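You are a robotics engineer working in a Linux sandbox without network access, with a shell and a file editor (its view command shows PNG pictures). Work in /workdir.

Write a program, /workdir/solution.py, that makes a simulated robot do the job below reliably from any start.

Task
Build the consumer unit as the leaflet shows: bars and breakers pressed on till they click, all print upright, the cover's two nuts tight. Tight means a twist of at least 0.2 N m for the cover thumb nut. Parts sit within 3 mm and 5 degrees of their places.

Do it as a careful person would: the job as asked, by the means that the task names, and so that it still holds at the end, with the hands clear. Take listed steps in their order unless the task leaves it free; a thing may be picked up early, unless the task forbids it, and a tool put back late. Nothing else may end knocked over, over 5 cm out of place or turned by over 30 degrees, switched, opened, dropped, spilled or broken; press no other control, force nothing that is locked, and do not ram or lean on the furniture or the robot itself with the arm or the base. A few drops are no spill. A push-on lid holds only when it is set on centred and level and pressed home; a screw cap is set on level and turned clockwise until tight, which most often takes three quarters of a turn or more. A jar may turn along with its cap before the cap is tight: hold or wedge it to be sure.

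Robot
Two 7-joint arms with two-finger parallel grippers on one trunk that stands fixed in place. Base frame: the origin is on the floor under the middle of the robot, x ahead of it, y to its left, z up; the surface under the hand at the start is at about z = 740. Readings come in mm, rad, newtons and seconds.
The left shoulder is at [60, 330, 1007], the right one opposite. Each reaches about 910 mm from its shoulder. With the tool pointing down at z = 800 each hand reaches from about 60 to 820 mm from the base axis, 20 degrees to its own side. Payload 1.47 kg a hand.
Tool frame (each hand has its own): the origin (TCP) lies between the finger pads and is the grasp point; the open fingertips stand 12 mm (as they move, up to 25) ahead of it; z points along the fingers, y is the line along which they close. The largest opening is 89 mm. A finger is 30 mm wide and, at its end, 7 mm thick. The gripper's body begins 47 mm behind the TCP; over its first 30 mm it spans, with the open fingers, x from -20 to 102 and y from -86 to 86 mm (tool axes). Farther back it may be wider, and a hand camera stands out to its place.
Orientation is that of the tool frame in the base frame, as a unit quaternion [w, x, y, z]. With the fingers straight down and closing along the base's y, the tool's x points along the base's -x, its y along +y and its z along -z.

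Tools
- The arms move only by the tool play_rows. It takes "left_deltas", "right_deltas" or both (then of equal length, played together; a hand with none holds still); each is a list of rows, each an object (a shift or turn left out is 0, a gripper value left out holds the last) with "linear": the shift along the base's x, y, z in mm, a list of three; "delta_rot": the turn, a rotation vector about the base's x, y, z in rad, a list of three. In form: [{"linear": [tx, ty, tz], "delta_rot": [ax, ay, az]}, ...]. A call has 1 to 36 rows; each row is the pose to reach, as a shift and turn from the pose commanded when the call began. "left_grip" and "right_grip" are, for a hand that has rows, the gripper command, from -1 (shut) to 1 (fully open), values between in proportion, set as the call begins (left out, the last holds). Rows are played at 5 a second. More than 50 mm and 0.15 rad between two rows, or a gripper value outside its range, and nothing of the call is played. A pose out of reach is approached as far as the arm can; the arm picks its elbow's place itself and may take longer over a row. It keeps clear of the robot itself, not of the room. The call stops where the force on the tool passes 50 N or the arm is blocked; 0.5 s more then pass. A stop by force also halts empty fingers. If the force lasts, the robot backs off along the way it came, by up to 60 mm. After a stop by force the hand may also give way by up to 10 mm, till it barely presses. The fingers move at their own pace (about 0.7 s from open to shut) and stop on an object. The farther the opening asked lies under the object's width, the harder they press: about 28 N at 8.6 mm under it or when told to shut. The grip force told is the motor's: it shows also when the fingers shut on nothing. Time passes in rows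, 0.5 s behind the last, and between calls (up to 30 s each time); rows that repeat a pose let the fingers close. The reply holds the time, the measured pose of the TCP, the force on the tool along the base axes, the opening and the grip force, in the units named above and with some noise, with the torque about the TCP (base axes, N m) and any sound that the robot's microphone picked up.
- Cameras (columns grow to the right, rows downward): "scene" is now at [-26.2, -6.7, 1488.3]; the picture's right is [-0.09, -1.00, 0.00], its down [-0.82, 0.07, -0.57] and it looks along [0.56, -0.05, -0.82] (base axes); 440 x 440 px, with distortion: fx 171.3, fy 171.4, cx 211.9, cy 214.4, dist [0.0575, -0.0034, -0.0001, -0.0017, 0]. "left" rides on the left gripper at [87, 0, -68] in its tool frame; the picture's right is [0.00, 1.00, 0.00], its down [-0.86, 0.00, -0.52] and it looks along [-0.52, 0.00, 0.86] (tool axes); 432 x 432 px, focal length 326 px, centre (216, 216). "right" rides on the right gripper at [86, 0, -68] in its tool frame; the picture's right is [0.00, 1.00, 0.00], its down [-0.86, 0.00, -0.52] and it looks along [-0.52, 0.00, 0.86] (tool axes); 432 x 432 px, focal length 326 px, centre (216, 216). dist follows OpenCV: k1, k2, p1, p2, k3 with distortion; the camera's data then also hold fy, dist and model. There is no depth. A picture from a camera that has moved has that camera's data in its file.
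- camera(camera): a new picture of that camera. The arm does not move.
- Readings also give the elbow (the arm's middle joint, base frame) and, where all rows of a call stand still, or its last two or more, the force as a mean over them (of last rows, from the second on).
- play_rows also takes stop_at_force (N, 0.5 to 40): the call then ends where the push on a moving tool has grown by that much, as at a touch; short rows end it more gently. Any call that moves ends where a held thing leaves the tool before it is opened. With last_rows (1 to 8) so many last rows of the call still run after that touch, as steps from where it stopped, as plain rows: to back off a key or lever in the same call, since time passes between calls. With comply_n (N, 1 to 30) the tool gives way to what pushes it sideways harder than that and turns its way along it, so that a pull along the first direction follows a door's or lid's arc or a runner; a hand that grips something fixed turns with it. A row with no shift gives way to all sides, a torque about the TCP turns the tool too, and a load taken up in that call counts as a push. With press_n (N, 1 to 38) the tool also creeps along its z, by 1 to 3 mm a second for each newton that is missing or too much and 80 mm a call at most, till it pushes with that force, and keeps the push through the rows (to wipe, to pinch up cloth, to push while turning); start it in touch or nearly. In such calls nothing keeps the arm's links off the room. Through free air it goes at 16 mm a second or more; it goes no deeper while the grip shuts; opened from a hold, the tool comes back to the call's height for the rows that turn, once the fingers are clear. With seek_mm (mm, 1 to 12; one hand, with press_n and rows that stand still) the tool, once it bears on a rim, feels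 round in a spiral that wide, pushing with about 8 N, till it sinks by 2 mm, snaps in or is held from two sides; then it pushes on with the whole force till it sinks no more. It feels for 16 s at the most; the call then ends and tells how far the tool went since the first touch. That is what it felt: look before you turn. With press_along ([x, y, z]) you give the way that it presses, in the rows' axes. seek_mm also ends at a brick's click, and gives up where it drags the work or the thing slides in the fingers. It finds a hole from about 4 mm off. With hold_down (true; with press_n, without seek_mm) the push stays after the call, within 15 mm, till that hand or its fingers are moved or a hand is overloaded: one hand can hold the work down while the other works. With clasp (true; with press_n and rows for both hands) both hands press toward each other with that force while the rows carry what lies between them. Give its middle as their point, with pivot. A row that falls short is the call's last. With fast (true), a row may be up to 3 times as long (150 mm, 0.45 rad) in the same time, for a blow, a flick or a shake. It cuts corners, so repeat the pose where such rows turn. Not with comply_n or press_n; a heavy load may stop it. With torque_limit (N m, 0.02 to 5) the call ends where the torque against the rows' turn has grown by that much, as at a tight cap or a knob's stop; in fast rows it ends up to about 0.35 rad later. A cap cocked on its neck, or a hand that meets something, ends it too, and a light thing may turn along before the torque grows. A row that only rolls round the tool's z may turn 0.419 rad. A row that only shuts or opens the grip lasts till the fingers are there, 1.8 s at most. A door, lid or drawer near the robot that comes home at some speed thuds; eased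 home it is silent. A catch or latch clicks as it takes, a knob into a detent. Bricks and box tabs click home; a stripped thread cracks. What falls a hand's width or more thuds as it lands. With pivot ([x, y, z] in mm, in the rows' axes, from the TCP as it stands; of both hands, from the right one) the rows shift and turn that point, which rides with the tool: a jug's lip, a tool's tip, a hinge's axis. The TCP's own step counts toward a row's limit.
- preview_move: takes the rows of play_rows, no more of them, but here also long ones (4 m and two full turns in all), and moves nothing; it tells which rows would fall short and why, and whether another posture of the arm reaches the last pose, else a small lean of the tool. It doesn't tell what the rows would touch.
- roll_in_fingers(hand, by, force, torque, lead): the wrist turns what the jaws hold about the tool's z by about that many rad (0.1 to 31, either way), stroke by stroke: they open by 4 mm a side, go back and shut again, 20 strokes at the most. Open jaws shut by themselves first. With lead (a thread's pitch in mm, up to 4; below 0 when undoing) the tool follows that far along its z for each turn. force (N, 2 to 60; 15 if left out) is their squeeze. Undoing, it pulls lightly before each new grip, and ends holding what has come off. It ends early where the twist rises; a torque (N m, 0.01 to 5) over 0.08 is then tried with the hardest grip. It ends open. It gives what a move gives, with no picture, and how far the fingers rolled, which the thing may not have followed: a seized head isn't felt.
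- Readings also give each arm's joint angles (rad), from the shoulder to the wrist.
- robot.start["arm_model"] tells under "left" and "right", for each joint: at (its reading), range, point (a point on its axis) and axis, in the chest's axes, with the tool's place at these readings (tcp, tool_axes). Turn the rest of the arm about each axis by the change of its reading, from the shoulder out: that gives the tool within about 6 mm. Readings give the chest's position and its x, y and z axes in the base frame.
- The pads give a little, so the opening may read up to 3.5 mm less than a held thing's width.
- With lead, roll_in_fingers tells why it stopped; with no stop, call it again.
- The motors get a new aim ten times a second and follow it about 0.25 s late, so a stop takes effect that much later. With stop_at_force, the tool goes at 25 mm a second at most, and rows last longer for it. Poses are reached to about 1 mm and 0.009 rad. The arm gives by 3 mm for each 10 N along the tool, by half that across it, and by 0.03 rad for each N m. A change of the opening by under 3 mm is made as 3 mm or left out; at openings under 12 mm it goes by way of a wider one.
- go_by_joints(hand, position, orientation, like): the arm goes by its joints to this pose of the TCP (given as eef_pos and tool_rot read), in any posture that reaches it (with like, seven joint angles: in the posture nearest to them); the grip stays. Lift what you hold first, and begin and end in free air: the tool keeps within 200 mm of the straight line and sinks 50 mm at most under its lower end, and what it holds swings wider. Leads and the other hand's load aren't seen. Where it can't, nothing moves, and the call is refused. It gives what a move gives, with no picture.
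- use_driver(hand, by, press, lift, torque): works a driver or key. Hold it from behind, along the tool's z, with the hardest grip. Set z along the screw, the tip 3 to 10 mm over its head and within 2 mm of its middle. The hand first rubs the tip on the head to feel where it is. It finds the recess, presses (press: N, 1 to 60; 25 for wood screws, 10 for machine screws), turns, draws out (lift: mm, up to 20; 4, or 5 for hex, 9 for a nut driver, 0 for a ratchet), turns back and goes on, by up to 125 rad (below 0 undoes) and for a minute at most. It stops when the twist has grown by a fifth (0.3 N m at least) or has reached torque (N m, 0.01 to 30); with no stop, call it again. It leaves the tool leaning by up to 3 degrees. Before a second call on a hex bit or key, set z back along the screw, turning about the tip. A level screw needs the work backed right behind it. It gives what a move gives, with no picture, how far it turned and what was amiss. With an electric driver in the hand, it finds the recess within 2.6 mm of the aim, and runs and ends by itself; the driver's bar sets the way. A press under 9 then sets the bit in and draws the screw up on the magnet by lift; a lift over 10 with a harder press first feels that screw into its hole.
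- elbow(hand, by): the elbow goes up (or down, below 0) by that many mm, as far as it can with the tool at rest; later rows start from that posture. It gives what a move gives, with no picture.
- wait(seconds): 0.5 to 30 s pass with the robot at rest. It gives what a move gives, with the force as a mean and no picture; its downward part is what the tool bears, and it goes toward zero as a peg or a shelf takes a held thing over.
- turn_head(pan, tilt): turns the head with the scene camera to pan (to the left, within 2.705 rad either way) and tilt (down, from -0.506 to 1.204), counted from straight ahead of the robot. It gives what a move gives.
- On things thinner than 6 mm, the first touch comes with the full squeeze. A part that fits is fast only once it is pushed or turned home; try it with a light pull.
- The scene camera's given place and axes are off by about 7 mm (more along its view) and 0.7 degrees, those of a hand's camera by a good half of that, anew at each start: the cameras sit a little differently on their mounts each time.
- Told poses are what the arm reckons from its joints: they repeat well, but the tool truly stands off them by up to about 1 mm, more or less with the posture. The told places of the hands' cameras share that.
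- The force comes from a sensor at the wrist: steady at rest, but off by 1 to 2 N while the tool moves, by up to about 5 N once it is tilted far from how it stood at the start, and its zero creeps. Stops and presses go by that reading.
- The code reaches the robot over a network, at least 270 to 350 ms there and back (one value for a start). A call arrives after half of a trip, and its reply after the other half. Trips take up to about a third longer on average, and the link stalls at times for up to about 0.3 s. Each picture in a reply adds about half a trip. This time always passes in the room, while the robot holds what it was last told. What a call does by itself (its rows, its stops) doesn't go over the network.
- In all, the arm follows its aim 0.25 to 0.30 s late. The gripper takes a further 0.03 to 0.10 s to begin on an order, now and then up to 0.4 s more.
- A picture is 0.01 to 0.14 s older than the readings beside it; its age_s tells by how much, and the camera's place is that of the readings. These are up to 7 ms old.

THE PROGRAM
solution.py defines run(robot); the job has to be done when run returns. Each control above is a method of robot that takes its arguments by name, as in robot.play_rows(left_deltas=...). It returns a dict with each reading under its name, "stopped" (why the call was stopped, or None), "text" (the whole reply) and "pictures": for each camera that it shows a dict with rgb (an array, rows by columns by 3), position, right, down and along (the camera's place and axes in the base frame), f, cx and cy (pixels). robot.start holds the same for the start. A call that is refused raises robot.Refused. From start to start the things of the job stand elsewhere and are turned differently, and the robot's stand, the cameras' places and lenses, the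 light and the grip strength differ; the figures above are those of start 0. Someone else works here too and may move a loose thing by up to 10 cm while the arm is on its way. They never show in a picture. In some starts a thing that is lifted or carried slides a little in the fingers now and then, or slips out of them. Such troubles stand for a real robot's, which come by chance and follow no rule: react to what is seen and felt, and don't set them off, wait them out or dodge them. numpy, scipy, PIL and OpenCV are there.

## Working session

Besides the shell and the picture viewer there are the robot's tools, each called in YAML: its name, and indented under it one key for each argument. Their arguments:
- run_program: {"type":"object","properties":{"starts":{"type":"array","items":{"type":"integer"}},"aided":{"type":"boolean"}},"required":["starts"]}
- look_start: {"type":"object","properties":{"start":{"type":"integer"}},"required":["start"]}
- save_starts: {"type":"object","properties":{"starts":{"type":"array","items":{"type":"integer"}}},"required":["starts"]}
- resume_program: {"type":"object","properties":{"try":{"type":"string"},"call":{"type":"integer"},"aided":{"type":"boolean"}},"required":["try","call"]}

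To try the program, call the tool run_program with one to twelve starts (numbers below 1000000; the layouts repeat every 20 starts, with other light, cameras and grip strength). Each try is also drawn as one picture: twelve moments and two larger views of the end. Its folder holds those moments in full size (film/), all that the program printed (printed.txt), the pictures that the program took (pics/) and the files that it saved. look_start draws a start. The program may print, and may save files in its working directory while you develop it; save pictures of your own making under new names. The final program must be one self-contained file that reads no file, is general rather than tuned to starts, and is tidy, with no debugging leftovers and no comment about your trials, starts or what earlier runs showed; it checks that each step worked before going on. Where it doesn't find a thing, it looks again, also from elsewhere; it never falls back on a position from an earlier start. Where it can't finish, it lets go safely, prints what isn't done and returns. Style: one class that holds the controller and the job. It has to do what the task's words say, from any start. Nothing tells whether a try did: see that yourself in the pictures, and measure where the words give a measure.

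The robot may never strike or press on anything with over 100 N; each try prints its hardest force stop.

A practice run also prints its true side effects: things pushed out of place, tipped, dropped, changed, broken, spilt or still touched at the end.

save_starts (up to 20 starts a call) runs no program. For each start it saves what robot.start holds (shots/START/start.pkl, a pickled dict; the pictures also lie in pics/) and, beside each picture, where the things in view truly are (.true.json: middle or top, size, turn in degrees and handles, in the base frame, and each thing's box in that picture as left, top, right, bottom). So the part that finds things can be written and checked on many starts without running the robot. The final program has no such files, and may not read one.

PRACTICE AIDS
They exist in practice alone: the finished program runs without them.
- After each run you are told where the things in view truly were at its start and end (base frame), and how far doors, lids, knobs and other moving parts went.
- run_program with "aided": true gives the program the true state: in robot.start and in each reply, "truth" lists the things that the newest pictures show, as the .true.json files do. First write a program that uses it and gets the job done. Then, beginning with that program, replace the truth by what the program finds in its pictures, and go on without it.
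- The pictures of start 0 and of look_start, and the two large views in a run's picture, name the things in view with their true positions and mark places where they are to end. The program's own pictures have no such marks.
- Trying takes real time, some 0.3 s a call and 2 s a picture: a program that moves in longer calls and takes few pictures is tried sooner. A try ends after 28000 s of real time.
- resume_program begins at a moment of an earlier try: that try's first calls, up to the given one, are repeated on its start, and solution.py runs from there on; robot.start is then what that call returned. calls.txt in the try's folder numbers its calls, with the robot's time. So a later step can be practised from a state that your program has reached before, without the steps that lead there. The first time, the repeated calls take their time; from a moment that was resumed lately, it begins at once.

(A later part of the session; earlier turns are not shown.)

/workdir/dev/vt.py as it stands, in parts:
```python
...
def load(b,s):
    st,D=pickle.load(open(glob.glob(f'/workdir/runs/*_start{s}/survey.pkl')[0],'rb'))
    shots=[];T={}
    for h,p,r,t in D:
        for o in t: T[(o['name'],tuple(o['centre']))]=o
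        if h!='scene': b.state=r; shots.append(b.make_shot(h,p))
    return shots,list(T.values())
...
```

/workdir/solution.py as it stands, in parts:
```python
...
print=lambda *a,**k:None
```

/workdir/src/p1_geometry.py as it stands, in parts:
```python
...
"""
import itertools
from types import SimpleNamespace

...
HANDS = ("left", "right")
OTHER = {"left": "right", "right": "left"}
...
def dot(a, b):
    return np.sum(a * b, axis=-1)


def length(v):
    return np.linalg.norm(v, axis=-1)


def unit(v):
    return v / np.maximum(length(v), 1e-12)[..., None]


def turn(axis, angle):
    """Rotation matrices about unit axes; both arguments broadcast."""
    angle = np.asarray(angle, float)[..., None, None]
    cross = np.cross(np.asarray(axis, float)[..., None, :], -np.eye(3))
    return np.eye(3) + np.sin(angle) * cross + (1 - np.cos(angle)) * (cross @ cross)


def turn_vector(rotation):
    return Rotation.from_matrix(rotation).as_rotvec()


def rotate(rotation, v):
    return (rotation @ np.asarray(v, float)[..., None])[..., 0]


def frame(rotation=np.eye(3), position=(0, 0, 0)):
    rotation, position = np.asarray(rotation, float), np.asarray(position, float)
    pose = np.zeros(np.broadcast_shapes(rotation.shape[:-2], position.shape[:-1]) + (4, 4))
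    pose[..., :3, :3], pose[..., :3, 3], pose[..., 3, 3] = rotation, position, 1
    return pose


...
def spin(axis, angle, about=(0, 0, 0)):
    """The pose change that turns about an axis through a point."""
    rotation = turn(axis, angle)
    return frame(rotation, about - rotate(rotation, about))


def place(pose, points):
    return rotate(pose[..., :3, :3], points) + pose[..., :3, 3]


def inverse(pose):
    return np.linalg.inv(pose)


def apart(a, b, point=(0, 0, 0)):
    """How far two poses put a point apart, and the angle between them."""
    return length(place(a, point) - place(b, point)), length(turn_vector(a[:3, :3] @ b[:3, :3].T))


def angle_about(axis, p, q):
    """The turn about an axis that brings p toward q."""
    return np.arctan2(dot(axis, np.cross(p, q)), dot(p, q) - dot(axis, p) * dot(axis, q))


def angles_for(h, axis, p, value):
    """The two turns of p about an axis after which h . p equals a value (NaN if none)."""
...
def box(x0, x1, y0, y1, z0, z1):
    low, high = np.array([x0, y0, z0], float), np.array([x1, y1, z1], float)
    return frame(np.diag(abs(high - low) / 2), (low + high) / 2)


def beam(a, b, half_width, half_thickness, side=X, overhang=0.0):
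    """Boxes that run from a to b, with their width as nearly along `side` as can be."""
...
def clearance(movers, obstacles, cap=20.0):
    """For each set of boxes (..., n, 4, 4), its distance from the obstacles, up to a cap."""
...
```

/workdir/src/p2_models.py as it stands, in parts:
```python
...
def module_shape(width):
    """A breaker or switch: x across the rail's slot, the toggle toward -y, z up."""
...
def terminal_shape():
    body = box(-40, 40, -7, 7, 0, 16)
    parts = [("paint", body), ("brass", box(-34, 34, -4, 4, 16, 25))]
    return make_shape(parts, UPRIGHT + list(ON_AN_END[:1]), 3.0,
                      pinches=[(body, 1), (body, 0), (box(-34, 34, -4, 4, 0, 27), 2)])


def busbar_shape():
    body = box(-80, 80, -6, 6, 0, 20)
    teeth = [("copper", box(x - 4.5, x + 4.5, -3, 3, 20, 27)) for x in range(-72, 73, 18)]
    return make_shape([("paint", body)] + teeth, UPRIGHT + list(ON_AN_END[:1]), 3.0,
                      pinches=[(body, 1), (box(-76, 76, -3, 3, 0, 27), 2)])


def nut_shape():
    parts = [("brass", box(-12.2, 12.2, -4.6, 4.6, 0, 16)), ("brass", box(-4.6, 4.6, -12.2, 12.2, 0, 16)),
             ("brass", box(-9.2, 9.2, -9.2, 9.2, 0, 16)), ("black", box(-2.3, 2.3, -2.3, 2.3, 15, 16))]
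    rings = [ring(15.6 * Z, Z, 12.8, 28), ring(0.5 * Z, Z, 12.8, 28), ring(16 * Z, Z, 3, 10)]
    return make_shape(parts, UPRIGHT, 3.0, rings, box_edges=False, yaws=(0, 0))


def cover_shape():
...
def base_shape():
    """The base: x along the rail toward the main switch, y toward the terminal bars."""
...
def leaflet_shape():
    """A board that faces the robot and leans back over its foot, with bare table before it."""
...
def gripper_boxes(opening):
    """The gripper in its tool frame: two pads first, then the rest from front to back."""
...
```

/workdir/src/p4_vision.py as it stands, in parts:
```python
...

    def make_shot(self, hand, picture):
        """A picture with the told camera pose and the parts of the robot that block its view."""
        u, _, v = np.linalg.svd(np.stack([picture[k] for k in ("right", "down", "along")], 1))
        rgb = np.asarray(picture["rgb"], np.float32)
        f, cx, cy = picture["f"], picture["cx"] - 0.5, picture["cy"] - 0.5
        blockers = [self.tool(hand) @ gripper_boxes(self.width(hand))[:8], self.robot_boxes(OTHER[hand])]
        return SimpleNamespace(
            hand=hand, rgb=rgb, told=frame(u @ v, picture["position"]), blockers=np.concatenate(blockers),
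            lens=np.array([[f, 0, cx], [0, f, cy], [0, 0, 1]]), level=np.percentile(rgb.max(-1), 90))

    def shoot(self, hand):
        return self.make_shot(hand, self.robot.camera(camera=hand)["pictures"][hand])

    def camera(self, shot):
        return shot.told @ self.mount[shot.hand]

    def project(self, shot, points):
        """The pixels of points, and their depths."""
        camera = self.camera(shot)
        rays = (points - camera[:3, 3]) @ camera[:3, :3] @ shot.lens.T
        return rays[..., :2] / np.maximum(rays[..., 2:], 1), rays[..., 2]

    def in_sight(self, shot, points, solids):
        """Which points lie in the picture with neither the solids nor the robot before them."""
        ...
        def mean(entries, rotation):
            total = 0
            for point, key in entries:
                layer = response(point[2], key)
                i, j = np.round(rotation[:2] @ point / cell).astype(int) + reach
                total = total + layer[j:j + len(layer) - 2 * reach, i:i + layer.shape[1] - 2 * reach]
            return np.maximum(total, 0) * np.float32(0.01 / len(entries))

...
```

```bash
cd /workdir; cat dev/kin.py; cat dev/vt.py; cat dev/t1.py; cat dev/lay.py; cat solution.py
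```

```text
import numpy as np
def turn(axis, angle):
    """Rotation matrices about unit axes; both arguments broadcast."""
    k = np.asarray(axis, float)
    a = np.asarray(angle, float)[..., None, None]
    cross = np.cross(k[..., None, :], -np.eye(3))
    return np.eye(3) + np.sin(a) * cross + (1 - np.cos(a)) * (cross @ cross)
def dot(a,b): return np.sum(a*b,axis=-1)
def rotate(R,v): return np.einsum('...ij,...j->...i',R,v)
def frame(R,p):
    R=np.asarray(R,float); p=np.asarray(p,float)
    T=np.zeros(np.broadcast_shapes(R.shape[:-2],p.shape[:-1])+(4,4)); T[...,:3,:3]=R; T[...,:3,3]=p; T[...,3,3]=1
    return T
def place(T,p): return rotate(T[...,:3,:3],p)+T[...,:3,3]
def angle_about(k,p,q): return np.arctan2(dot(k,np.cross(p,q)),dot(p,q)-dot(k,p)*dot(k,q))
def angles_for(h,k,p,d):
    fixed=dot(h,k)*dot(k,p); a=dot(h,p)-fixed; b=dot(h,np.cross(k,p))
    c=(d-fixed)/np.maximum(np.hypot(a,b),1e-9)
    spread=np.where(abs(c)<=1,np.arccos(np.clip(c,-1,1)),np.nan)
    return np.arctan2(b,a)+np.stack([spread,-spread])
class Arm:
    def __init__(s,start,h):
        m=start['arm_model'][h]; C=np.array(start['chest axes']).T; c=np.array(start['chest position'])
        s.at=np.array(m['at']); s.range=np.array(m['range']); s.w=np.array(m['axis'])@C.T; s.w/=np.linalg.norm(s.w,axis=1)[:,None]
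        s.p=np.array(m['point'])@C.T+c
        U,_,V=np.linalg.svd(C@np.array(m['tool_axes']).T)
        s.M=frame(U@V,C@m['tcp']+c)
    def screw(s,i,d):
        R=turn(s.w[i],d); return frame(R,s.p[i]-rotate(R,s.p[i]))
    def fk(s,q):
        q=np.asarray(q); T=np.eye(4); pts=[]
        for i in range(7):
            T=T@s.screw(i,q[...,i]-s.at[i]); pts.append(place(T,s.p[i]))
        return T@s.M,np.stack(pts,-2)
    def ik(s,T,n=90):
        w=s.w; S,E,W=s.p[0],s.p[3],s.p[4]
        d7=np.linspace(*s.range[6],n)-s.at[6]
        G=(T@np.linalg.inv(s.M))[...,None,:,:]@s.screw(6,-d7)
        v=place(np.linalg.inv(G),S)-W
        d4=angles_for(E-S,w[3],W-E,(dot(v,v)-dot(E-S,E-S)-dot(W-E,W-E))/2)
        mid=s.range[:,0]/2+s.range[:,1]/2
        d4=d4[0 if dot(E-S,np.cross(w[3],W-E))<0 else 1]
        u=place(s.screw(3,-d4),S)-W
        d6=angles_for(w[4],w[5],v,dot(w[4],u))
        R6=turn(w[5],d6); d5=angle_about(w[4],rotate(R6,v),u)
        R=G[...,:3,:3]@np.swapaxes(turn(w[3],d4)@turn(w[4],d5)@R6,-1,-2)
        a=rotate(R,w[2])
        d2=angles_for(w[0],w[1],w[2],dot(w[0],a))
        R2=turn(w[1],d2); d1=angle_about(w[0],rotate(R2,w[2]),a)
        d3=angle_about(w[2],w[1],rotate(np.swapaxes(turn(w[0],d1)@R2,-1,-2)@R,w[1]))
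        q=np.stack(np.broadcast_arrays(d1,d2,d3,d4,d5,d6,d7),-1)+s.at
        q=(q-mid+np.pi)%(2*np.pi)-np.pi+mid
        q=np.moveaxis(q,(0,1),(-4,-3)); return q.reshape(q.shape[:-4]+(-1,7))
    def best(s,T,near=None):
        q=s.ik(T); m=np.minimum(q-s.range[:,0],s.range[:,1]-q)
        c=(np.maximum(0,.5-m)**2).sum(-1)*10+.5*q[...,2]**2+.2*q[...,4]**2
        if near is not None: c=c+.05*((q-near)**2).sum(-1)
        c=np.where(np.isnan(c)|(m.min(-1)<.05),np.inf,c)
        i=c.argmin(-1); return q[i],c[i]
"""offline vision test bed on the survey data"""
import os; os.environ['OMP_NUM_THREADS']=os.environ['OPENBLAS_NUM_THREADS']='1'
import sys,pickle,glob,time
sys.path.insert(0,'/workdir/dev')
from mont import mont
S='/workdir/src/'
head='''
CELL=3.0
ON_TABLE=(30,30,1e-3,1e-5,1e-5,0.5)
class Builder:
    def __init__(s):
        s.table=740.; s.mount={h:np.eye(4) for h in HANDS}; s.gains={h:np.ones(3) for h in HANDS}
        s.shapes=dict(single=module_shape(17.6),double=module_shape(35.6),terminal=terminal_shape(),busbar=busbar_shape(),nut=nut_shape(),cover=cover_shape(),base=base_shape(),leaflet=leaflet_shape())
    def tool(s,h):
        q=s.state[h+'_tool_rot']; return frame(Rotation.from_quat(q[1:]+q[:1]).as_matrix(),s.state[h+'_eef_pos'])
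    def width(s,h): return s.state[h+'_width']
    def robot_boxes(s,h): return s.tool(h)@gripper_boxes(s.width(h))
'''
exec(open(S+'p1_geometry.py').read()+open(S+'p2_models.py').read()+head+open(S+'p4_vision.py').read())
NONE=np.zeros((0,4,4))
def load(b,s):
    st,D=pickle.load(open(glob.glob(f'/workdir/runs/*_start{s}/survey.pkl')[0],'rb'))
    shots=[];T={}
    for h,p,r,t in D:
        for o in t: T[(o['name'],tuple(o['centre']))]=o
        if h!='scene': b.state=r; shots.append(b.make_shot(h,p))
    return shots,list(T.values())
def overlay(b,shot,items,s=2):
    im=cv2.resize(shot.rgb.astype(np.uint8)[:,:,::-1].copy(),None,fx=s,fy=s,interpolation=cv2.INTER_CUBIC)
    sol=np.concatenate([p@sh.boxes for sh,p in items])
    for sh,p in items:
        P=place(p,sh.edges); P=P[b.in_sight(shot,P,sol)]
        for u in b.project(shot,P)[0]: cv2.circle(im,tuple(int(v) for v in ((u+.5)*s-.5)*16),12,(255,0,255),-1,cv2.LINE_AA,4)
    return im
from vt import *
import functools
b=Builder()
area=np.array([[150,-780.],[1100,700]])
for s in range(20,40):
  shots,T=load(b,s)
  views=functools.lru_cache(None)(lambda h,c:b.overhead(shots,h,area,c))
  print(s,end=' ')
  for nm,tn in (('leaflet','leaflet'),):
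    sh=b.shapes[nm]; t=time.time(); P=b.propose(sh,sh.rests[0],[None],views,area,6,0); R=[]
    tr=[o for o in T if o['name']==tn][0]
    for p in P:
        p=b.fit(sh,p,shots,NONE,reaches=(8,5,3,2)); share,e,m=b.judge(sh,p,shots,NONE,[None])
        R.append((e*m[None],e,share,length(p[:2,3]-tr['centre'][:2]),(np.degrees(np.arctan2(p[1,0],p[0,0]))-tr['yaw']+180)%360-180))
    R.sort(reverse=True)
    print(nm,' | '.join('%.2f e%.2f sh%.2f d%.0f a%.0f'%r for r in R[:2]),'t%.1f'%(time.time()-t),end='    ')
  print()
import json,glob,numpy as np,cv2
def layout(s):
    T={}
    for f in glob.glob(f'/workdir/shots/{s}/pics/*.true.json'):
        for t in json.load(open(f))['things']: T[(t['name'],tuple(t['centre']))]=t
    return list(T.values())
if __name__=='__main__':
    from mont import mont
    ims=[]
    for s in range(20):
        im=np.full((400,640,3),255,np.uint8)
        P=lambda x,y:(int(320-y/2),int(500-x/2))
        for t in layout(s):
            x,y,z=t['centre']; a=np.radians(t['yaw']); n=t['name']
            if 'module' in n and t['tilt']>45: cv2.circle(im,P(x,y),22,(0,0,0),1); cv2.putText(im,n[:3],P(x-8,y+25),0,.4,(0,0,0)); continue
            sx,sy=t['size'][:2]
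            if t['tilt']>45: sy=t['size'][2]
            pts=[P(x+np.cos(a)*i*sx/2-np.sin(a)*j*sy/2,y+np.sin(a)*i*sx/2+np.cos(a)*j*sy/2) for i,j in((-1,-1),(1,-1),(1,1),(-1,1))]
            cv2.polylines(im,[np.array(pts)],True,(0,0,255) if t['tilt']<45 else (255,0,0),1)
            if 'base' in n: cv2.arrowedLine(im,P(x,y),P(x+90*np.cos(a),y+90*np.sin(a)),(0,0,255))
            if 'cover' in n and 'nut' not in n: cv2.arrowedLine(im,P(x,y),P(x+90*np.cos(a),y+90*np.sin(a)),(0,150,0))
        for y in (330,-330): cv2.circle(im,P(60,y),360,(200,200,200),1)
        cv2.rectangle(im,(0,0),(639,399),(0,0,0))
        ims.append(im); print(s,len(layout(s)),end='; ')
    mont(ims,'/workdir/v/c.png',4,.75)
import time, json, pickle, os
import numpy as np, cv2
from scipy.spatial.transform import Rotation as Rot
def q2R(q): return Rot.from_quat([q[1],q[2],q[3],q[0]]).as_matrix()
def R2q(R):
    q=Rot.from_matrix(R).as_quat(); return [float(q[3]),float(q[0]),float(q[1]),float(q[2])]
def rv(v): return Rot.from_rotvec(v).as_matrix()
def Rz(a): return rv([0,0,np.radians(a)])
def Ry(a): return rv([0,np.radians(a),0])
def Rx(a): return rv([np.radians(a),0,0])
DOWN=np.diag([-1.,1,-1])
CAMP=np.array([86.5,0,-68]); CAMR=np.array([[0,1,0],[-.856,0,-.517],[-.517,0,.856]]).T
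class X:
    def __init__(s,robot):
        s.r=robot; s.last=robot.start
        s.P={h:np.array(robot.start[h+'_eef_pos'],float) for h in('left','right')}
        s.R={h:q2R(robot.start[h+'_tool_rot']) for h in('left','right')}
    def sync(s,h):
        s.P[h]=np.array(s.last[h+'_eef_pos'],float); s.R[h]=q2R(s.last[h+'_tool_rot'])
    def move(s,h,p=None,R=None,grip=None,step=40,rstep=.13,hold=0,show=False,**kw):
        p=s.P[h] if p is None else np.array(p,float); R=s.R[h] if R is None else R
        d=p-s.P[h]; w=Rot.from_matrix(R@s.R[h].T).as_rotvec()
        n=int(max(1,np.ceil(np.linalg.norm(d)/step),np.ceil(np.linalg.norm(w)/rstep)))
        if n+hold>36:
            s.move(h,s.P[h]+d/2,rv(w/2)@s.R[h],grip,step,rstep,**kw); return s.move(h,p,R,grip,step,rstep,hold,show,**kw)
        rows=[{'linear':list(map(float,d*min(1,k/n))),'delta_rot':list(map(float,w*min(1,k/n)))} for k in range(1,n+1+hold)]
        a={h+'_deltas':rows}
        if grip is not None: a[h+'_grip']=grip
        t=time.time()
        s.last=s.r.play_rows(**a,**kw)
        s.P[h]=p; s.R[h]=R
        e=np.array(s.last[h+'_eef_pos'])-p
        print('move',h,np.round(p,1),'err',np.round(e,1),'F',s.last[h+'_force'],'w',s.last[h+'_width'],s.last['stopped'],list(s.last['pictures']),'t',s.last['time_s'],'real %.1f'%(time.time()-t))
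        if show: print(s.last['text'])
        if s.last['stopped']: s.sync(h)
        return s.last
    def joints(s,h,p,R,like=None):
        kw={} if like is None else {'like':list(map(float,like))}
        s.last=s.r.go_by_joints(hand=h,position=list(map(float,p)),orientation=R2q(R),**kw)
        print('joints',h,np.round(p,1),s.last[h+'_eef_pos'],s.last[h+'_joint angles'],s.last['stopped'])
        s.P[h]=np.array(p,float); s.R[h]=R
        return s.last
    def campose(s,target,dist,R):
        along=R@CAMR[:,2]
        return np.array(target)-along*dist-R@CAMP
class Y(X):
    def __init__(s,robot):
        X.__init__(s,robot); s.A={h:Arm(robot.start,h) for h in('left','right')} if 'arm_model' in robot.start else {h:Arm(pickle.load(open('/workdir/shots/0/start.pkl','rb')),h) for h in('left','right')}
    def go(s,h,p,R):
        q,c=s.A[h].best(frame(R,p),np.array(s.last[h+'_joint angles'])); return s.joints(h,p,R,q)
    def snap(s,h,name):
        r=s.r.camera(camera=h); pic=r['pictures'][h]
        pickle.dump((pic,{k:v for k,v in s.last.items() if k!='pictures'}),open(name+'.pkl','wb')); cv2.imwrite(name+'.png',pic['rgb'][:,:,::-1]); return r
def G(w): return float(w/88.9*2-1)
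def extra(r): return [l for l in r['text'].split('\n') if not l.startswith(('left_','right_','chest','head','time_s','left joints','right joints'))]
import numpy as np
def turn(axis, angle):
    """Rotation matrices about unit axes; both arguments broadcast."""
    k = np.asarray(axis, float)
    a = np.asarray(angle, float)[..., None, None]
    cross = np.cross(k[..., None, :], -np.eye(3))
    return np.eye(3) + np.sin(a) * cross + (1 - np.cos(a)) * (cross @ cross)
def dot(a,b): return np.sum(a*b,axis=-1)
def rotate(R,v): return np.einsum('...ij,...j->...i',R,v)
def frame(R,p):
    R=np.asarray(R,float); p=np.asarray(p,float)
    T=np.zeros(np.broadcast_shapes(R.shape[:-2],p.shape[:-1])+(4,4)); T[...,:3,:3]=R; T[...,:3,3]=p; T[...,3,3]=1
    return T
def place(T,p): return rotate(T[...,:3,:3],p)+T[...,:3,3]
def angle_about(k,p,q): return np.arctan2(dot(k,np.cross(p,q)),dot(p,q)-dot(k,p)*dot(k,q))
def angles_for(h,k,p,d):
    fixed=dot(h,k)*dot(k,p); a=dot(h,p)-fixed; b=dot(h,np.cross(k,p))
    c=(d-fixed)/np.maximum(np.hypot(a,b),1e-9)
    spread=np.where(abs(c)<=1,np.arccos(np.clip(c,-1,1)),np.nan)
    return np.arctan2(b,a)+np.stack([spread,-spread])
class Arm:
    def __init__(s,start,h):
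        m=start['arm_model'][h]; C=np.array(start['chest axes']).T; c=np.array(start['chest position'])
        s.at=np.array(m['at']); s.range=np.array(m['range']); s.w=np.array(m['axis'])@C.T; s.w/=np.linalg.norm(s.w,axis=1)[:,None]
        s.p=np.array(m['point'])@C.T+c
        U,_,V=np.linalg.svd(C@np.array(m['tool_axes']).T)
        s.M=frame(U@V,C@m['tcp']+c)
    def screw(s,i,d):
        R=turn(s.w[i],d); return frame(R,s.p[i]-rotate(R,s.p[i]))
    def fk(s,q):
        q=np.asarray(q); T=np.eye(4); pts=[]
        for i in range(7):
            T=T@s.screw(i,q[...,i]-s.at[i]); pts.append(place(T,s.p[i]))
        return T@s.M,np.stack(pts,-2)
    def ik(s,T,n=90):
        w=s.w; S,E,W=s.p[0],s.p[3],s.p[4]
        d7=np.linspace(*s.range[6],n)-s.at[6]
        G=(T@np.linalg.inv(s.M))[...,None,:,:]@s.screw(6,-d7)
        v=place(np.linalg.inv(G),S)-W
        d4=angles_for(E-S,w[3],W-E,(dot(v,v)-dot(E-S,E-S)-dot(W-E,W-E))/2)
        mid=s.range[:,0]/2+s.range[:,1]/2
        d4=d4[0 if dot(E-S,np.cross(w[3],W-E))<0 else 1]
        u=place(s.screw(3,-d4),S)-W
        d6=angles_for(w[4],w[5],v,dot(w[4],u))
        R6=turn(w[5],d6); d5=angle_about(w[4],rotate(R6,v),u)
        R=G[...,:3,:3]@np.swapaxes(turn(w[3],d4)@turn(w[4],d5)@R6,-1,-2)
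        a=rotate(R,w[2])
        d2=angles_for(w[0],w[1],w[2],dot(w[0],a))
        R2=turn(w[1],d2); d1=angle_about(w[0],rotate(R2,w[2]),a)
        d3=angle_about(w[2],w[1],rotate(np.swapaxes(turn(w[0],d1)@R2,-1,-2)@R,w[1]))
        q=np.stack(np.broadcast_arrays(d1,d2,d3,d4,d5,d6,d7),-1)+s.at
        q=(q-mid+np.pi)%(2*np.pi)-np.pi+mid
        q=np.moveaxis(q,(0,1),(-4,-3)); return q.reshape(q.shape[:-4]+(-1,7))
    def best(s,T,near=None):
        q=s.ik(T); m=np.minimum(q-s.range[:,0],s.range[:,1]-q)
        c=(np.maximum(0,.5-m)**2).sum(-1)*10+.5*q[...,2]**2+.2*q[...,4]**2
        if near is not None: c=c+.05*((q-near)**2).sum(-1)
        c=np.where(np.isnan(c)|(m.min(-1)<.05),np.inf,c)
        i=c.argmin(-1); return q[i],c[i]
def viewpose(cam,lean,head=180):
    R=Rz(head)@Ry(31.1-lean)@DOWN
    return np.array(cam,float)-R@CAMP,R
VIEWS=[('left',(400,100,1160),10),('left',(700,100,1160),0),('left',(700,400,1160),0),('left',(400,400,1160),10),
       ('right',(400,-200,1160),10),('right',(700,-200,1160),0),('right',(700,-500,1160),0),('right',(400,-500,1160),10)]
def run(robot):
    x=Y(robot); D=[]
    for h,c,l in VIEWS:
        p,R=viewpose(c,l)
        try: x.go(h,p,R)
        except robot.Refused as e: print('refused',e); continue
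        r=robot.camera(camera=h); D.append((h,r['pictures'][h],{k:v for k,v in x.last.items() if k not in('pictures','truth')},r['truth']))
    r=robot.camera(camera='scene'); D.append(('scene',r['pictures']['scene'],{k:v for k,v in x.last.items() if k not in('pictures','truth')},r['truth']))
    pickle.dump((robot.start,D),open('survey.pkl','wb'))
print=lambda *a,**k:None
```

```bash
cd /workdir; cat dev/mont.py; ls runs runs/004_start17 | head -80; python dev/mont.py v/a.png 3 1 start0/pics/000_scene.png start0/pics/000_left.png start0/pics/000_right.png; python -c "
import pickle
s=pickle.load(open('shots/0/start.pkl','rb'))
print(s['arm_model']['left'])
import json
for t in json.load(open('shots/0/pics/000_scene.true.json'))['things']: print({k:v for k,v in t.items() if k!='box'})
"; ls shots/0/pics
```

```text
import sys,cv2,numpy as np,os
def mont(files,out,cols=3,s=1.4,crop=None,labels=None):
    ims=[]
    for i,f in enumerate(files):
        im=cv2.imread(f) if isinstance(f,str) else f
        if crop: im=im[crop[1]:crop[3],crop[0]:crop[2]]
        im=cv2.resize(im,None,fx=s,fy=s,interpolation=cv2.INTER_CUBIC if s>=1 else cv2.INTER_AREA)
        lab=labels[i] if labels else (os.path.basename(f)[:-4] if isinstance(f,str) else str(i))
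        cv2.putText(im,lab,(4,18),0,0.6,(0,0,255),2)
        ims.append(im)
    H=max(i.shape[0] for i in ims); W=max(i.shape[1] for i in ims)
    ims=[cv2.copyMakeBorder(i,0,H-i.shape[0],0,W-i.shape[1],cv2.BORDER_CONSTANT) for i in ims]
    while len(ims)%cols: ims.append(ims[0]*0)
    cv2.imwrite(out,np.vstack([np.hstack(ims[i:i+cols]) for i in range(0,len(ims),cols)]))
if __name__=='__main__':
    mont(sys.argv[4:],sys.argv[1],int(sys.argv[2]),float(sys.argv[3]))
runs:
002_start1
003_start3
004_start17
005_start0
006_start17
007_start17
008_start17
009_start20
009_start21
009_start22
009_start23
010_start24
010_start25
010_start26
010_start27
010_start28
010_start29
010_start30
010_start31
010_start32
010_start33
010_start34
010_start35
011_start36
011_start37
011_start38
011_start39

runs/004_start17:
b0.pkl
b0.png
b1.pkl
b1.png
b10.pkl
b10.png
b11.pkl
b11.png
b12.pkl
b12.png
b2.pkl
b2.png
b3.pkl
b3.png
b4.pkl
b4.png
b5.pkl
b5.png
b6.pkl
b6.png
b7.pkl
b7.png
b8.pkl
b8.png
b9.pkl
b9.png
c0.pkl
c0.png
c1.pkl
c1.png
c2.pkl
c2.png
calls.txt
film
film.png
m00.pkl
m00.png
m01.pkl
m01.png
m02.pkl
m02.png
m10.pkl
m10.png
m11.pkl
m11.png
m12.pkl
m12.png
m20.pkl
m20.png
m21.pkl
{'at': [0.77091, -0.31189, -0.13195, 2.05984, -0.04136, 1.39138, -2.48797], 'range': [[-3.05433, 3.05433], [-2.02458, 2.05949], [-3.05433, 3.05433], [-0.05236, 3.15905], [-3.05433, 3.05433], [-1.65806, 3.10669], [-3.05433, 3.05433]], 'point': [[60.0, 330.0, 0.0], [60.0, 330.0, 0.0], [-4.5, 392.6, 278.9], [35.9, 363.1, 294.8], [316.5, 152.6, 309.8], [316.5, 152.6, 309.8], [376.9, 106.4, 212.8]], 'axis': [[0.0, 0.0, -1.0], [0.6968, 0.7173, 0.0], [0.2201, -0.2138, -0.9518], [0.6009, 0.7983, -0.0404], [-0.7817, 0.5975, 0.1786], [0.6073, 0.7945, 0.0002], [0.0, -0.0003, 1.0]], 'slides': [False, False, False,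 False, False, False, False], 'tcp': [376.9, 106.5, 63.0], 'tool_axes': [[-1.0, -0.001, 0.0], [-0.001, 1.0, 0.0003], [0.0, 0.0003, -1.0]]}
{'name': 'consumer unit base', 'centre': [515.0, -100.0, 776.0], 'size': [236.0, 200.0, 73.0], 'yaw': -90.0, 'tilt': 0, 'foot_top_z': [740.0, 813.0]}
{'name': 'consumer unit cover', 'centre': [402.0, -367.0, 750.0], 'size': [236.0, 200.0, 21.0], 'yaw': 16.0, 'tilt': 0, 'foot_top_z': [740.0, 761.0]}
{'name': 'neutral terminal bar', 'centre': [290.0, -139.0, 747.0], 'size': [80.0, 14.0, 27.0], 'yaw': 89.0, 'tilt': 90, 'foot_top_z': [740.0, 754.0]}
{'name': 'earth terminal bar', 'centre': [351.0, -159.0, 747.0], 'size': [80.0, 14.0, 27.0], 'yaw': -29.0, 'tilt': 90, 'foot_top_z': [740.0, 754.0]}
{'name': 'insulated busbar', 'centre': [459.0, 127.0, 746.0], 'size': [160.0, 12.0, 27.0], 'yaw': -97.0, 'tilt': 90, 'foot_top_z': [740.0, 752.0]}
{'name': 'main switch module', 'centre': [308.0, 359.0, 758.0], 'size': [36.0, 80.0, 70.0], 'yaw': 178.0, 'tilt': 90, 'foot_top_z': [740.0, 776.0]}
{'name': 'earth leakage module', 'centre': [385.0, 202.0, 758.0], 'size': [36.0, 80.0, 70.0], 'yaw': -179.0, 'tilt': 90, 'foot_top_z': [740.0, 776.0]}
{'name': 'hob breaker module', 'centre': [563.0, 136.0, 749.0], 'size': [18.0, 80.0, 70.0], 'yaw': -36.0, 'tilt': 90, 'foot_top_z': [740.0, 758.0]}
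{'name': 'oven breaker module', 'centre': [478.0, 360.0, 749.0], 'size': [18.0, 80.0, 70.0], 'yaw': -93.0, 'tilt': 90, 'foot_top_z': [740.0, 758.0]}
{'name': 'socket breaker module', 'centre': [338.0, 81.0, 749.0], 'size': [18.0, 80.0, 70.0], 'yaw': -148.0, 'tilt': 90, 'foot_top_z': [740.0, 758.0]}
{'name': 'fridge breaker module', 'centre': [299.0, 181.0, 749.0], 'size': [18.0, 80.0, 70.0], 'yaw': -18.0, 'tilt': 90, 'foot_top_z': [740.0, 758.0]}
{'name': 'light breaker module', 'centre': [689.0, 16.0, 749.0], 'size': [18.0, 80.0, 70.0], 'yaw': 88.0, 'tilt': 90, 'foot_top_z': [740.0, 758.0]}
{'name': 'cover thumb nut', 'centre': [709.0, -295.0, 748.0], 'size': [27.0, 25.0, 16.0], 'yaw': -144.0, 'tilt': 0, 'foot_top_z': [740.0, 756.0]}
{'name': 'cover thumb nut', 'centre': [620.0, -461.0, 748.0], 'size': [27.0, 25.0, 16.0], 'yaw': -85.0, 'tilt': 0, 'foot_top_z': [740.0, 756.0]}
000_left.json
000_left.png
000_left.true.json
000_right.json
000_right.png
000_right.true.json
000_scene.json
000_scene.png
000_scene.true.json
```

View /workdir/v/a.png

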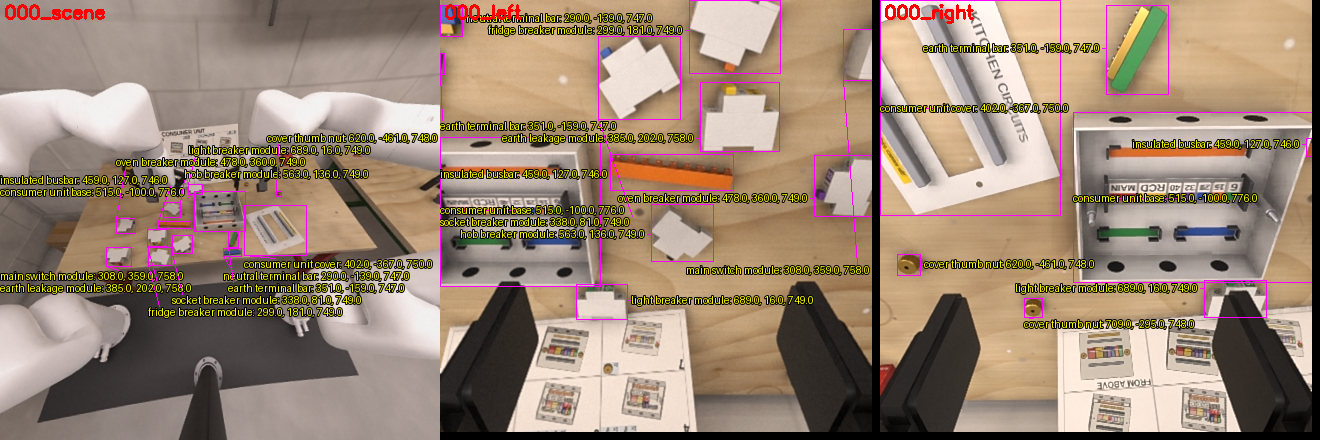

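```bash
cd /workdir; cat > src/p3_motion.py <<'EOF'

# ---------------------------------------------------------------- the robot and the job

TABLE = 740.0
CAMERA = frame(turn(Y, -0.543) @ turn(Z, np.pi / 2), (86.5, 0, -68))
NO_BOXES = np.zeros((0, 4, 4))

# How far a pose may be off, along and about three axes, when it is fitted to a picture.
ON_TABLE = (30, 30, 1e-3, 1e-5, 1e-5, 0.5)
IN_HAND = (8, 0.3, 8, 0.01, 0.25, 0.01)
IN_SEAT = (2, 2, 5, 0.1, 0.1, 0.05)


class Builder:
    """Drives both arms through the job. A step that fails raises RuntimeError."""

    def __init__(self, robot):
        self.robot, self.state = robot, robot.start
        self.arms = {hand: self.read_arm(robot.start, hand) for hand in HANDS}
        self.shapes = {
            "single": module_shape(17.6), "double": module_shape(35.6), "terminal": terminal_shape(),
            "busbar": busbar_shape(), "nut": nut_shape(), "cover": cover_shape(),
            "base": base_shape(), "leaflet": leaflet_shape()}
        self.table = TABLE
        self.mount = {hand: np.eye(4) for hand in HANDS}    # each camera's offset from its told pose
        self.gains = {hand: np.ones(3) for hand in HANDS}   # each camera's white balance
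        self.poses = {}     # the things that rest on the table
        self.held = {}      # hand -> name, pose in the tool's frame, width
        self.fitted = {}    # the parts on the base, in its frame
        self.done = []
        self.spots = []     # places where the table has been seen to carry something
        self.clicked = False
        self.random = np.random.default_rng(0)

    # ------------------------------------------------------------ the arms' model

    @staticmethod
    def read_arm(start, hand):
        model = start["arm_model"][hand]
        chest = frame(np.transpose(start["chest axes"]), start["chest position"])
        axes, points = unit(rotate(chest[:3, :3], model["axis"])), place(chest, model["point"])
        wrist_end = points[6] + axes[6] * dot(points[5] - points[6], axes[6])
        links = {2: beam(points[1], points[3], 70, 60, axes[3], 50),
                 3: beam(points[3], points[4], 70, 55, axes[3], 45),
                 5: beam(points[5], wrist_end, 70, 50, axes[5], 45)}
        return SimpleNamespace(
            at=np.array(model["at"]), limits=np.array(model["range"]), axes=axes, points=points, links=links,
            tool=chest @ frame(squared(np.transpose(model["tool_axes"])), model["tcp"]))

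    def joint_motion(self, hand, joint, change):
        return spin(self.arms[hand].axes[joint], change, self.arms[hand].points[joint])

    def forward(self, hand, postures):
        """The tool's pose and the links' boxes at joint angles."""
        arm, motion, links = self.arms[hand], np.eye(4), []
        for joint in range(7):
            motion = motion @ self.joint_motion(hand, joint, postures[..., joint] - arm.at[joint])
            if joint in arm.links:
                links.append(motion @ arm.links[joint])
        return motion @ arm.tool, np.stack(links, -3)

    def postures(self, hand, tools):
        """The joint angles that reach each tool pose, for many angles of the last joint."""
        arm = self.arms[hand]
        w, shoulder, elbow, wrist = arm.axes, arm.points[0], arm.points[3], arm.points[4]
        upper, fore = elbow - shoulder, wrist - elbow
        d7 = np.linspace(*arm.limits[6], 64) - arm.at[6]
        motion = (tools @ inverse(arm.tool))[:, None] @ self.joint_motion(hand, 6, -d7)
        v = rotate(motion[..., :3, :3].swapaxes(-1, -2), shoulder - motion[..., :3, 3]) - wrist
        d4 = angles_for(upper, w[3], fore, (dot(v, v) - upper @ upper - fore @ fore) / 2)
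        d4 = d4[int(upper @ np.cross(w[3], fore) > 0)]
        u = place(self.joint_motion(hand, 3, -d4), shoulder) - wrist
        d6 = angles_for(w[4], w[5], v, dot(w[4], u))
        d5 = angle_about(w[4], rotate(turn(w[5], d6), v), u)
        rest = motion[..., :3, :3] @ (turn(w[3], d4) @ turn(w[4], d5) @ turn(w[5], d6)).swapaxes(-1, -2)
        third = rotate(rest, w[2])
        d2 = angles_for(w[0], w[1], w[2], dot(w[0], third))[int(w[0] @ np.cross(w[1], w[2]) < 0)]
        d2 = np.stack([d2, -2 * arm.at[1] - d2])
        d1 = angle_about(w[0], rotate(turn(w[1], d2), w[2]), third)
        second = rotate(turn(w[1], -d2), rotate(turn(w[0], -d1), rotate(rest, w[1])))
        changes = np.stack(np.broadcast_arrays(d1, d2, angle_about(w[2], w[1], second), d4, d5, d6, d7), -1)
        middle = arm.limits.mean(1)
        angles = (arm.at + changes - middle + np.pi) % (2 * np.pi) - np.pi + middle
        return np.moveaxis(angles, 2, 0).reshape(len(tools), -1, 7)

    def strain(self, hand, postures):
        """A posture's cost: near its limits, stretched out or with the elbow swung aside."""
        limits = self.arms[hand].limits
        margin = np.minimum(postures - limits[:, 0], limits[:, 1] - postures)
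        cost = (10 * (np.maximum(0.5 - margin, 0) ** 2).sum(-1) + 8 * np.maximum(postures[..., 3] - 2.2, 0) ** 2
                + 0.5 * postures[..., 2] ** 2 + 0.2 * postures[..., 4] ** 2)
        return np.where(margin.min(-1) > 0.15, cost, np.inf)

    def reach(self, hand, tools, hovers=None):
        """The cost of reaching each tool pose straight from its hover, and the posture there."""
        costs, chosen, now = [np.zeros(0)], [np.zeros((0, 7))], self.joints(hand)
        obstacles = self.obstacles()
        for first in range(0, len(tools), 40):
            postures = self.postures(hand, tools[first:first + 40])
            cost = self.strain(hand, postures) + 0.03 * np.nan_to_num((postures - now) ** 2).sum(-1)
            best = np.arange(len(cost)), cost.argmin(1)
            cost, posture = cost[best], np.nan_to_num(postures[best])
            cost[clearance(self.forward(hand, posture)[1], obstacles, 12) < 10] = np.inf
            if hovers is not None:
                postures = self.postures(hand, hovers[first:first + 40])
                change = np.nan_to_num((postures - posture[:, None]) ** 2).sum(-1)
                extra = np.where(change < 1.5, 0.3 * self.strain(hand, postures) + change, np.inf)
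                best = best[0], extra.argmin(1)
                cost, posture = cost + extra[best], np.nan_to_num(postures[best])
            costs.append(cost)
            chosen.append(posture)
        return np.concatenate(costs), np.concatenate(chosen)

    # ------------------------------------------------------------ what is where

    def tool(self, hand):
        quaternion = np.roll(self.state[hand + "_tool_rot"], -1)
        return frame(Rotation.from_quat(quaternion).as_matrix(), self.state[hand + "_eef_pos"])

    def joints(self, hand):
        return np.array(self.state[hand + "_joint angles"], float)

    def width(self, hand):
        return self.state[hand + "_width"]

    def force(self, hand):
        return np.array(self.state.get(hand + "_mean force") or self.state[hand + "_force"], float)

    def shape(self, name):
        return self.shapes[KINDS[name].shape]

    def hand_boxes(self, hand):
        """The gripper and what it holds, in the tool's frame."""
        boxes = gripper_boxes(self.width(hand))
        if hand not in self.held:
            return boxes
        return np.concatenate([boxes, self.held[hand].pose @ self.shape(self.held[hand].name).boxes])

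    def arm_boxes(self, hand, postures):
        tools, links = self.forward(hand, postures)
        return np.concatenate([tools[..., None, :, :] @ self.hand_boxes(hand), links], -3)

    def solids(self, *without):
        """The boxes of the things at rest."""
        poses = dict(self.poses)
        if "base" in poses:
            poses.update({name: poses["base"] @ pose for name, pose in self.fitted.items()})
        return np.concatenate([NO_BOXES] + [pose @ self.shape(name).boxes
                                            for name, pose in poses.items() if name not in without])

    def obstacles(self, *without):
        """The table and the things on it; till the leaflet is found, all the room it could take."""
        boxes = [box(-200, 1500, -1200, 1200, self.table - 100, self.table)]
        if "leaflet" in self.poses:
            boxes.append(self.poses["leaflet"] @ beam((0, -95, 1), (0, 93, 264), 216, 7, overhang=6))
        else:
            boxes.append(box(600, 1500, -1200, 1200, self.table, self.table + 270))
        return np.concatenate([boxes, self.solids(*without)])

    # ------------------------------------------------------------ moving

    def command(self, control, **arguments):
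        """Calls one of the robot's controls and tells why it was stopped, if it was."""
        self.state = getattr(self.robot, control)(**arguments)
        self.clicked |= any(line.startswith("heard") and ("snap" in line or "click" in line)
                            for line in self.state["text"].splitlines())
        return self.state["stopped"]

    def nudge(self, hand, way, swing=(0, 0, 0), step=30.0, roll=0.12, hold=0, **options):
        """Shifts and turns the tool along a straight line."""
        way, swing = np.asarray(way, float), np.asarray(swing, float)
        count = int(np.clip(np.ceil(max(length(way) / step, length(swing) / roll)), 1, 36 - hold))
        rows = [{"linear": (share * way).tolist(), "delta_rot": (share * swing).tolist()}
                for share in np.minimum(np.arange(1, count + hold + 1) / count, 1)]
        return self.command("play_rows", **{hand + "_deltas": rows}, **options)

    def glide(self, hand, goal, gain=1.0, **options):
        now = self.tool(hand)
        way, swing = goal[:3, 3] - now[:3, 3], turn_vector(goal[:3, :3] @ now[:3, :3].T)
        return self.nudge(hand, gain * way, gain * swing, **options)

    def settle(self, hand, goal, point=(0, 0, 0), within=0.35):
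        """Corrects the tool's pose till a point that rides with it is at its goal."""
        for _ in range(5):
            distance, angle = apart(self.tool(hand), goal, point)
            if distance < within and angle < 0.02 * within:
                break
            self.glide(hand, goal, 1.0 if distance > 2 else 0.8, step=10, hold=1)
        if apart(self.tool(hand), goal, point)[0] > 2.5:
            raise RuntimeError("the hand does not get to its place")

    def open_to(self, hand, opening):
        grip = float(np.clip(2 * opening / FULL_OPENING - 1, -1, 1))
        self.nudge(hand, (0, 0, 0), **{hand + "_grip": grip})

    def holds(self, hand):
        """Whether the fingers still bear on what they took; if not, it is forgotten."""
        if hand in self.held and abs(self.width(hand) - self.held[hand].width + 1) > 4:
            del self.held[hand]
        return hand in self.held

    def route(self, hand, goal):
        """Postures by way of which the arm gets to a goal clear of everything."""
        start, limits = self.joints(hand), self.arms[hand].limits
        obstacles = np.concatenate([self.obstacles(), self.arm_boxes(OTHER[hand], self.joints(OTHER[hand]))])

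        def room(postures):
            return clearance(self.arm_boxes(hand, postures), obstacles, 20)

        def clear(a, b):
            path = np.linspace(a, b, int(abs(b - a).max() / 0.05) + 3)
            allowed = np.minimum(ends[0] + 40 * length(path - start), ends[1] + 40 * length(path - goal))
            return (room(path) > np.minimum(allowed, 18) - 2).all()

        ends = room(np.array([start, goal]))
        if ends[1] < 1:
            raise RuntimeError("there is no room for the arm")
        if clear(start, goal):
            return [goal]
        detours = self.random.normal((0, -0.2, 0, 0, 0, 0, 0), (0.25, 0.2, 0.1, 0.25, 0.1, 0.3, 0.1), (90, 7))
        vias = start + self.random.choice((0, 0.5, 1), (90, 1)) * (goal - start) + detours
        vias = np.clip(vias[np.argsort(length(detours))], limits[:, 0] + 0.2, limits[:, 1] - 0.2)
        leaving, arriving = [], []
        for via in vias[room(vias) > 18]:
            out, back = clear(start, via), clear(via, goal)
            if out and back:
                return [via, goal]
            leaving += [via] * int(out)
            arriving += [via] * int(back)
        for a, b in itertools.product(leaving[:8], arriving[:8]):
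            if clear(a, b):
                return [a, b, goal]
        raise RuntimeError("there is no clear way for the arm")

    def swing(self, hand, goal, tool=None, splits=3):
        """Goes straight in joint space, in legs along which the tool stays near a straight line."""
        path = np.linspace(self.joints(hand), goal, 9)
        tools = self.forward(hand, path)[0]
        tool, points = tools[-1] if tool is None else tool, tools[:, :3, 3]
        straight = (length(points - np.linspace(points[0], points[-1], 9)).max() < 150
                    and points[:, 2].min() > points[[0, -1], 2].min() - 35)
        if straight or not splits:
            try:
                stopped = self.command(
                    "go_by_joints", hand=hand, position=tool[:3, 3].tolist(), like=goal.tolist(),
                    orientation=np.roll(Rotation.from_matrix(tool[:3, :3]).as_quat(), 1).tolist())
                if stopped:
                    raise RuntimeError(f"the arm was stopped: {stopped}")
                return
            except self.robot.Refused:
                if not splits:
                    raise
        self.swing(hand, path[4], None, splits - 1)
        self.swing(hand, goal, tool, splits - 1)

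    def travel(self, hand, posture, tool=None, make_way=True):
        """Takes an arm through free air to a posture, after the other one has made way."""
        other = OTHER[hand]
        path = self.arm_boxes(hand, np.linspace(self.joints(hand), posture, 8))
        if make_way and clearance(path, self.arm_boxes(other, self.joints(other)), 70).min() < 70:
            self.park(other)
        *vias, goal = self.route(hand, posture)
        for via in vias:
            self.swing(hand, via)
        self.swing(hand, goal, tool)

    def go_to(self, hand, tool, make_way=True):
        cost, posture = self.reach(hand, tool[None])
        if not np.isfinite(cost[0]):
            raise RuntimeError("a pose is out of reach")
        self.travel(hand, posture[0], tool, make_way)

    def park(self, hand):
        side = 1 if hand == "left" else -1
        tool = frame(turn(Z, 0.5 * side) @ turn(X, np.pi), (310, 470 * side, self.table + 300))
        if apart(self.tool(hand), tool)[0] > 20:
            self.go_to(hand, tool, make_way=False)

EOF
python - <<'EOF'
import re
p='/workdir/src/p1_geometry.py'; s=open(p).read()
s=s.replace('''def rotate(rotation, v):''','''def squared(matrix):
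    """The rotation nearest to a matrix."""
    u, _, v = np.linalg.svd(matrix)
    return u @ v


def rotate(rotation, v):''')
s=s.replace("import itertools\n","import functools\nimport itertools\n")
open(p,'w').write(s)
p='/workdir/src/p4_vision.py'; s=open(p).read()
old=s[s.index("    def make_shot"):s.index("    def camera(self")]
new='''    def shoot(self, hand):
        """A picture with the told camera pose and the parts of the robot that may block its view."""
        picture = self.robot.camera(camera=hand)["pictures"][hand]
        axes = squared(np.stack([picture[key] for key in ("right", "down", "along")], 1))
        rgb, f, other = np.asarray(picture["rgb"], np.uint8), picture["f"], OTHER[hand]
        blockers = [self.tool(hand) @ gripper_boxes(self.width(hand))[:8],
                    self.tool(other) @ gripper_boxes(self.width(other)), self.forward(other, self.joints(other))[1]]
        return SimpleNamespace(
            hand=hand, rgb=rgb.astype("f4"), told=frame(axes, picture["position"]), blockers=np.concatenate(blockers),
            lens=np.array([[f, 0, picture["cx"] - 0.5], [0, f, picture["cy"] - 0.5], [0, 0, 1]]),
            level=max(np.percentile(rgb.max(-1), 90), 1.0))

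'''
s=s.replace(old,new)
open(p,'w').write(s)
EOF
python - <<'EOF'
import json,glob,collections
c=collections.Counter()
for s in range(20):
    T={}
    for f in glob.glob(f'/workdir/shots/{s}/pics/*.true.json'):
        for t in json.load(open(f))['things']: T[(t['name'],tuple(t['centre']))]=t
    for t in T.values(): c[t['name']]+=1
    b=[t for t in T.values() if t['name'] in('consumer unit base','leaflet','consumer unit cover','cover thumb nut')]
    print(s,[(t['name'][-5:],int(t['centre'][0]),int(t['centre'][1]),int(t['yaw'])) for t in sorted(b,key=lambda t:t['name'])])
print(c)
EOF
python dev/mont.py v/a.png 5 0.7 $(for i in 1 2 3 4 5 6 7 8 9 10 11 12 13 14 15; do echo shots/$i/pics/000_scene.png; done)
```

```text
0 [(' base', 515, -100, -90), ('cover', 402, -367, 16), ('b nut', 709, -295, -144), ('b nut', 620, -461, -85)]
1 [(' base', 541, -105, 12), ('cover', 388, -369, -90), ('b nut', 621, -482, -55), ('b nut', 613, -315, 42)]
2 [(' base', 441, -100, -91), ('cover', 364, -413, -101), ('b nut', 541, -303, 125), ('b nut', 665, -326, 133), ('aflet', 787, -47, -98)]
3 [(' base', 515, -100, -90), ('cover', 432, -394, -177), ('b nut', 616, -406, -32), ('b nut', 666, -112, 50), ('aflet', 823, -117, -97)]
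4 [(' base', 452, -6, -87), ('cover', 366, -365, 27), ('b nut', 312, -181, 93), ('b nut', 597, -273, 162), ('aflet', 782, -37, -91)]
5 [(' base', 556, -68, -86), ('cover', 478, -458, -8), ('b nut', 539, -282, -135), ('b nut', 700, -283, -1)]
6 [(' base', 500, -24, -87), ('cover', 502, -381, -1), ('b nut', 703, -277, -118), ('b nut', 559, -235, 131), ('aflet', 819, 3, -95)]
7 [(' base', 497, -136, 13), ('cover', 389, -435, -90), ('b nut', 626, -332, 160), ('b nut', 578, -400, -178), ('aflet', 786, -62, -92)]
8 [(' base', 588, -51, -19), ('cover', 460, -373, -84), ('b nut', 616, -305, -73), ('b nut', 642, -232, -177)]
9 [(' base', 498, -130, -97), ('cover', 401, -481, -160), ('b nut', 330, -258, 53), ('b nut', 670, -400, -152), ('aflet', 755, -78, -89)]
10 [(' base', 453, -122, -83), ('cover', 406, -458, -63), ('b nut', 579, -309, 6), ('b nut', 714, -417, 55), ('aflet', 786, -105, -98)]
11 [(' base', 552, -165, -74), ('cover', 433, -463, 80), ('b nut', 632, -357, -154), ('b nut', 363, -294, -154), ('aflet', 823, -217, -86)]
12 [(' base', 527, -177, -88), ('cover', 427, -478, -32), ('b nut', 673, -320, -92), ('b nut', 633, -455, -39), ('aflet', 823, -225, -83)]
13 [(' base', 695, -109, 98), ('cover', 571, -390, -83), ('b nut', 841, -293, -69)]
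14 [(' base', 552, -120, -92), ('cover', 490, -417, -134), ('b nut', 772, -380, -14), ('b nut', 707, -44, -137)]
15 [(' base', 515, -7, -89), ('cover', 468, -290, -86), ('b nut', 652, 50, -102), ('b nut', 691, -185, 172)]
16 [(' base', 465, -200, -90), ('cover', 470, -591, 124), ('b nut', 627, -220, 159), ('b nut', 557, -400, -54)]
17 [(' base', 515, -100, -90), ('cover', 469, -420, 94), ('b nut', 681, -157, -99), ('b nut', 663, 6, -10), ('aflet', 838, -147, -84)]
18 [(' base', 511, -26, -91), ('cover', 406, -348, -174), ('b nut', 685, -243, 65), ('b nut', 657, -142, 87)]
19 [(' base', 534, -16, -164), ('cover', 455, -332, -78), ('b nut', 291, -326, -38), ('b nut', 611, -210, 116)]
Counter({'cover thumb nut': 39, 'consumer unit base': 20, 'consumer unit cover': 20, 'neutral terminal bar': 20, 'earth terminal bar': 20, 'insulated busbar': 20, 'main switch module': 20, 'earth leakage module': 20, 'hob breaker module': 20, 'oven breaker module': 20, 'socket breaker module': 20, 'fridge breaker module': 20, 'light breaker module': 20, 'leaflet': 10, 'tape measure': 1})
```

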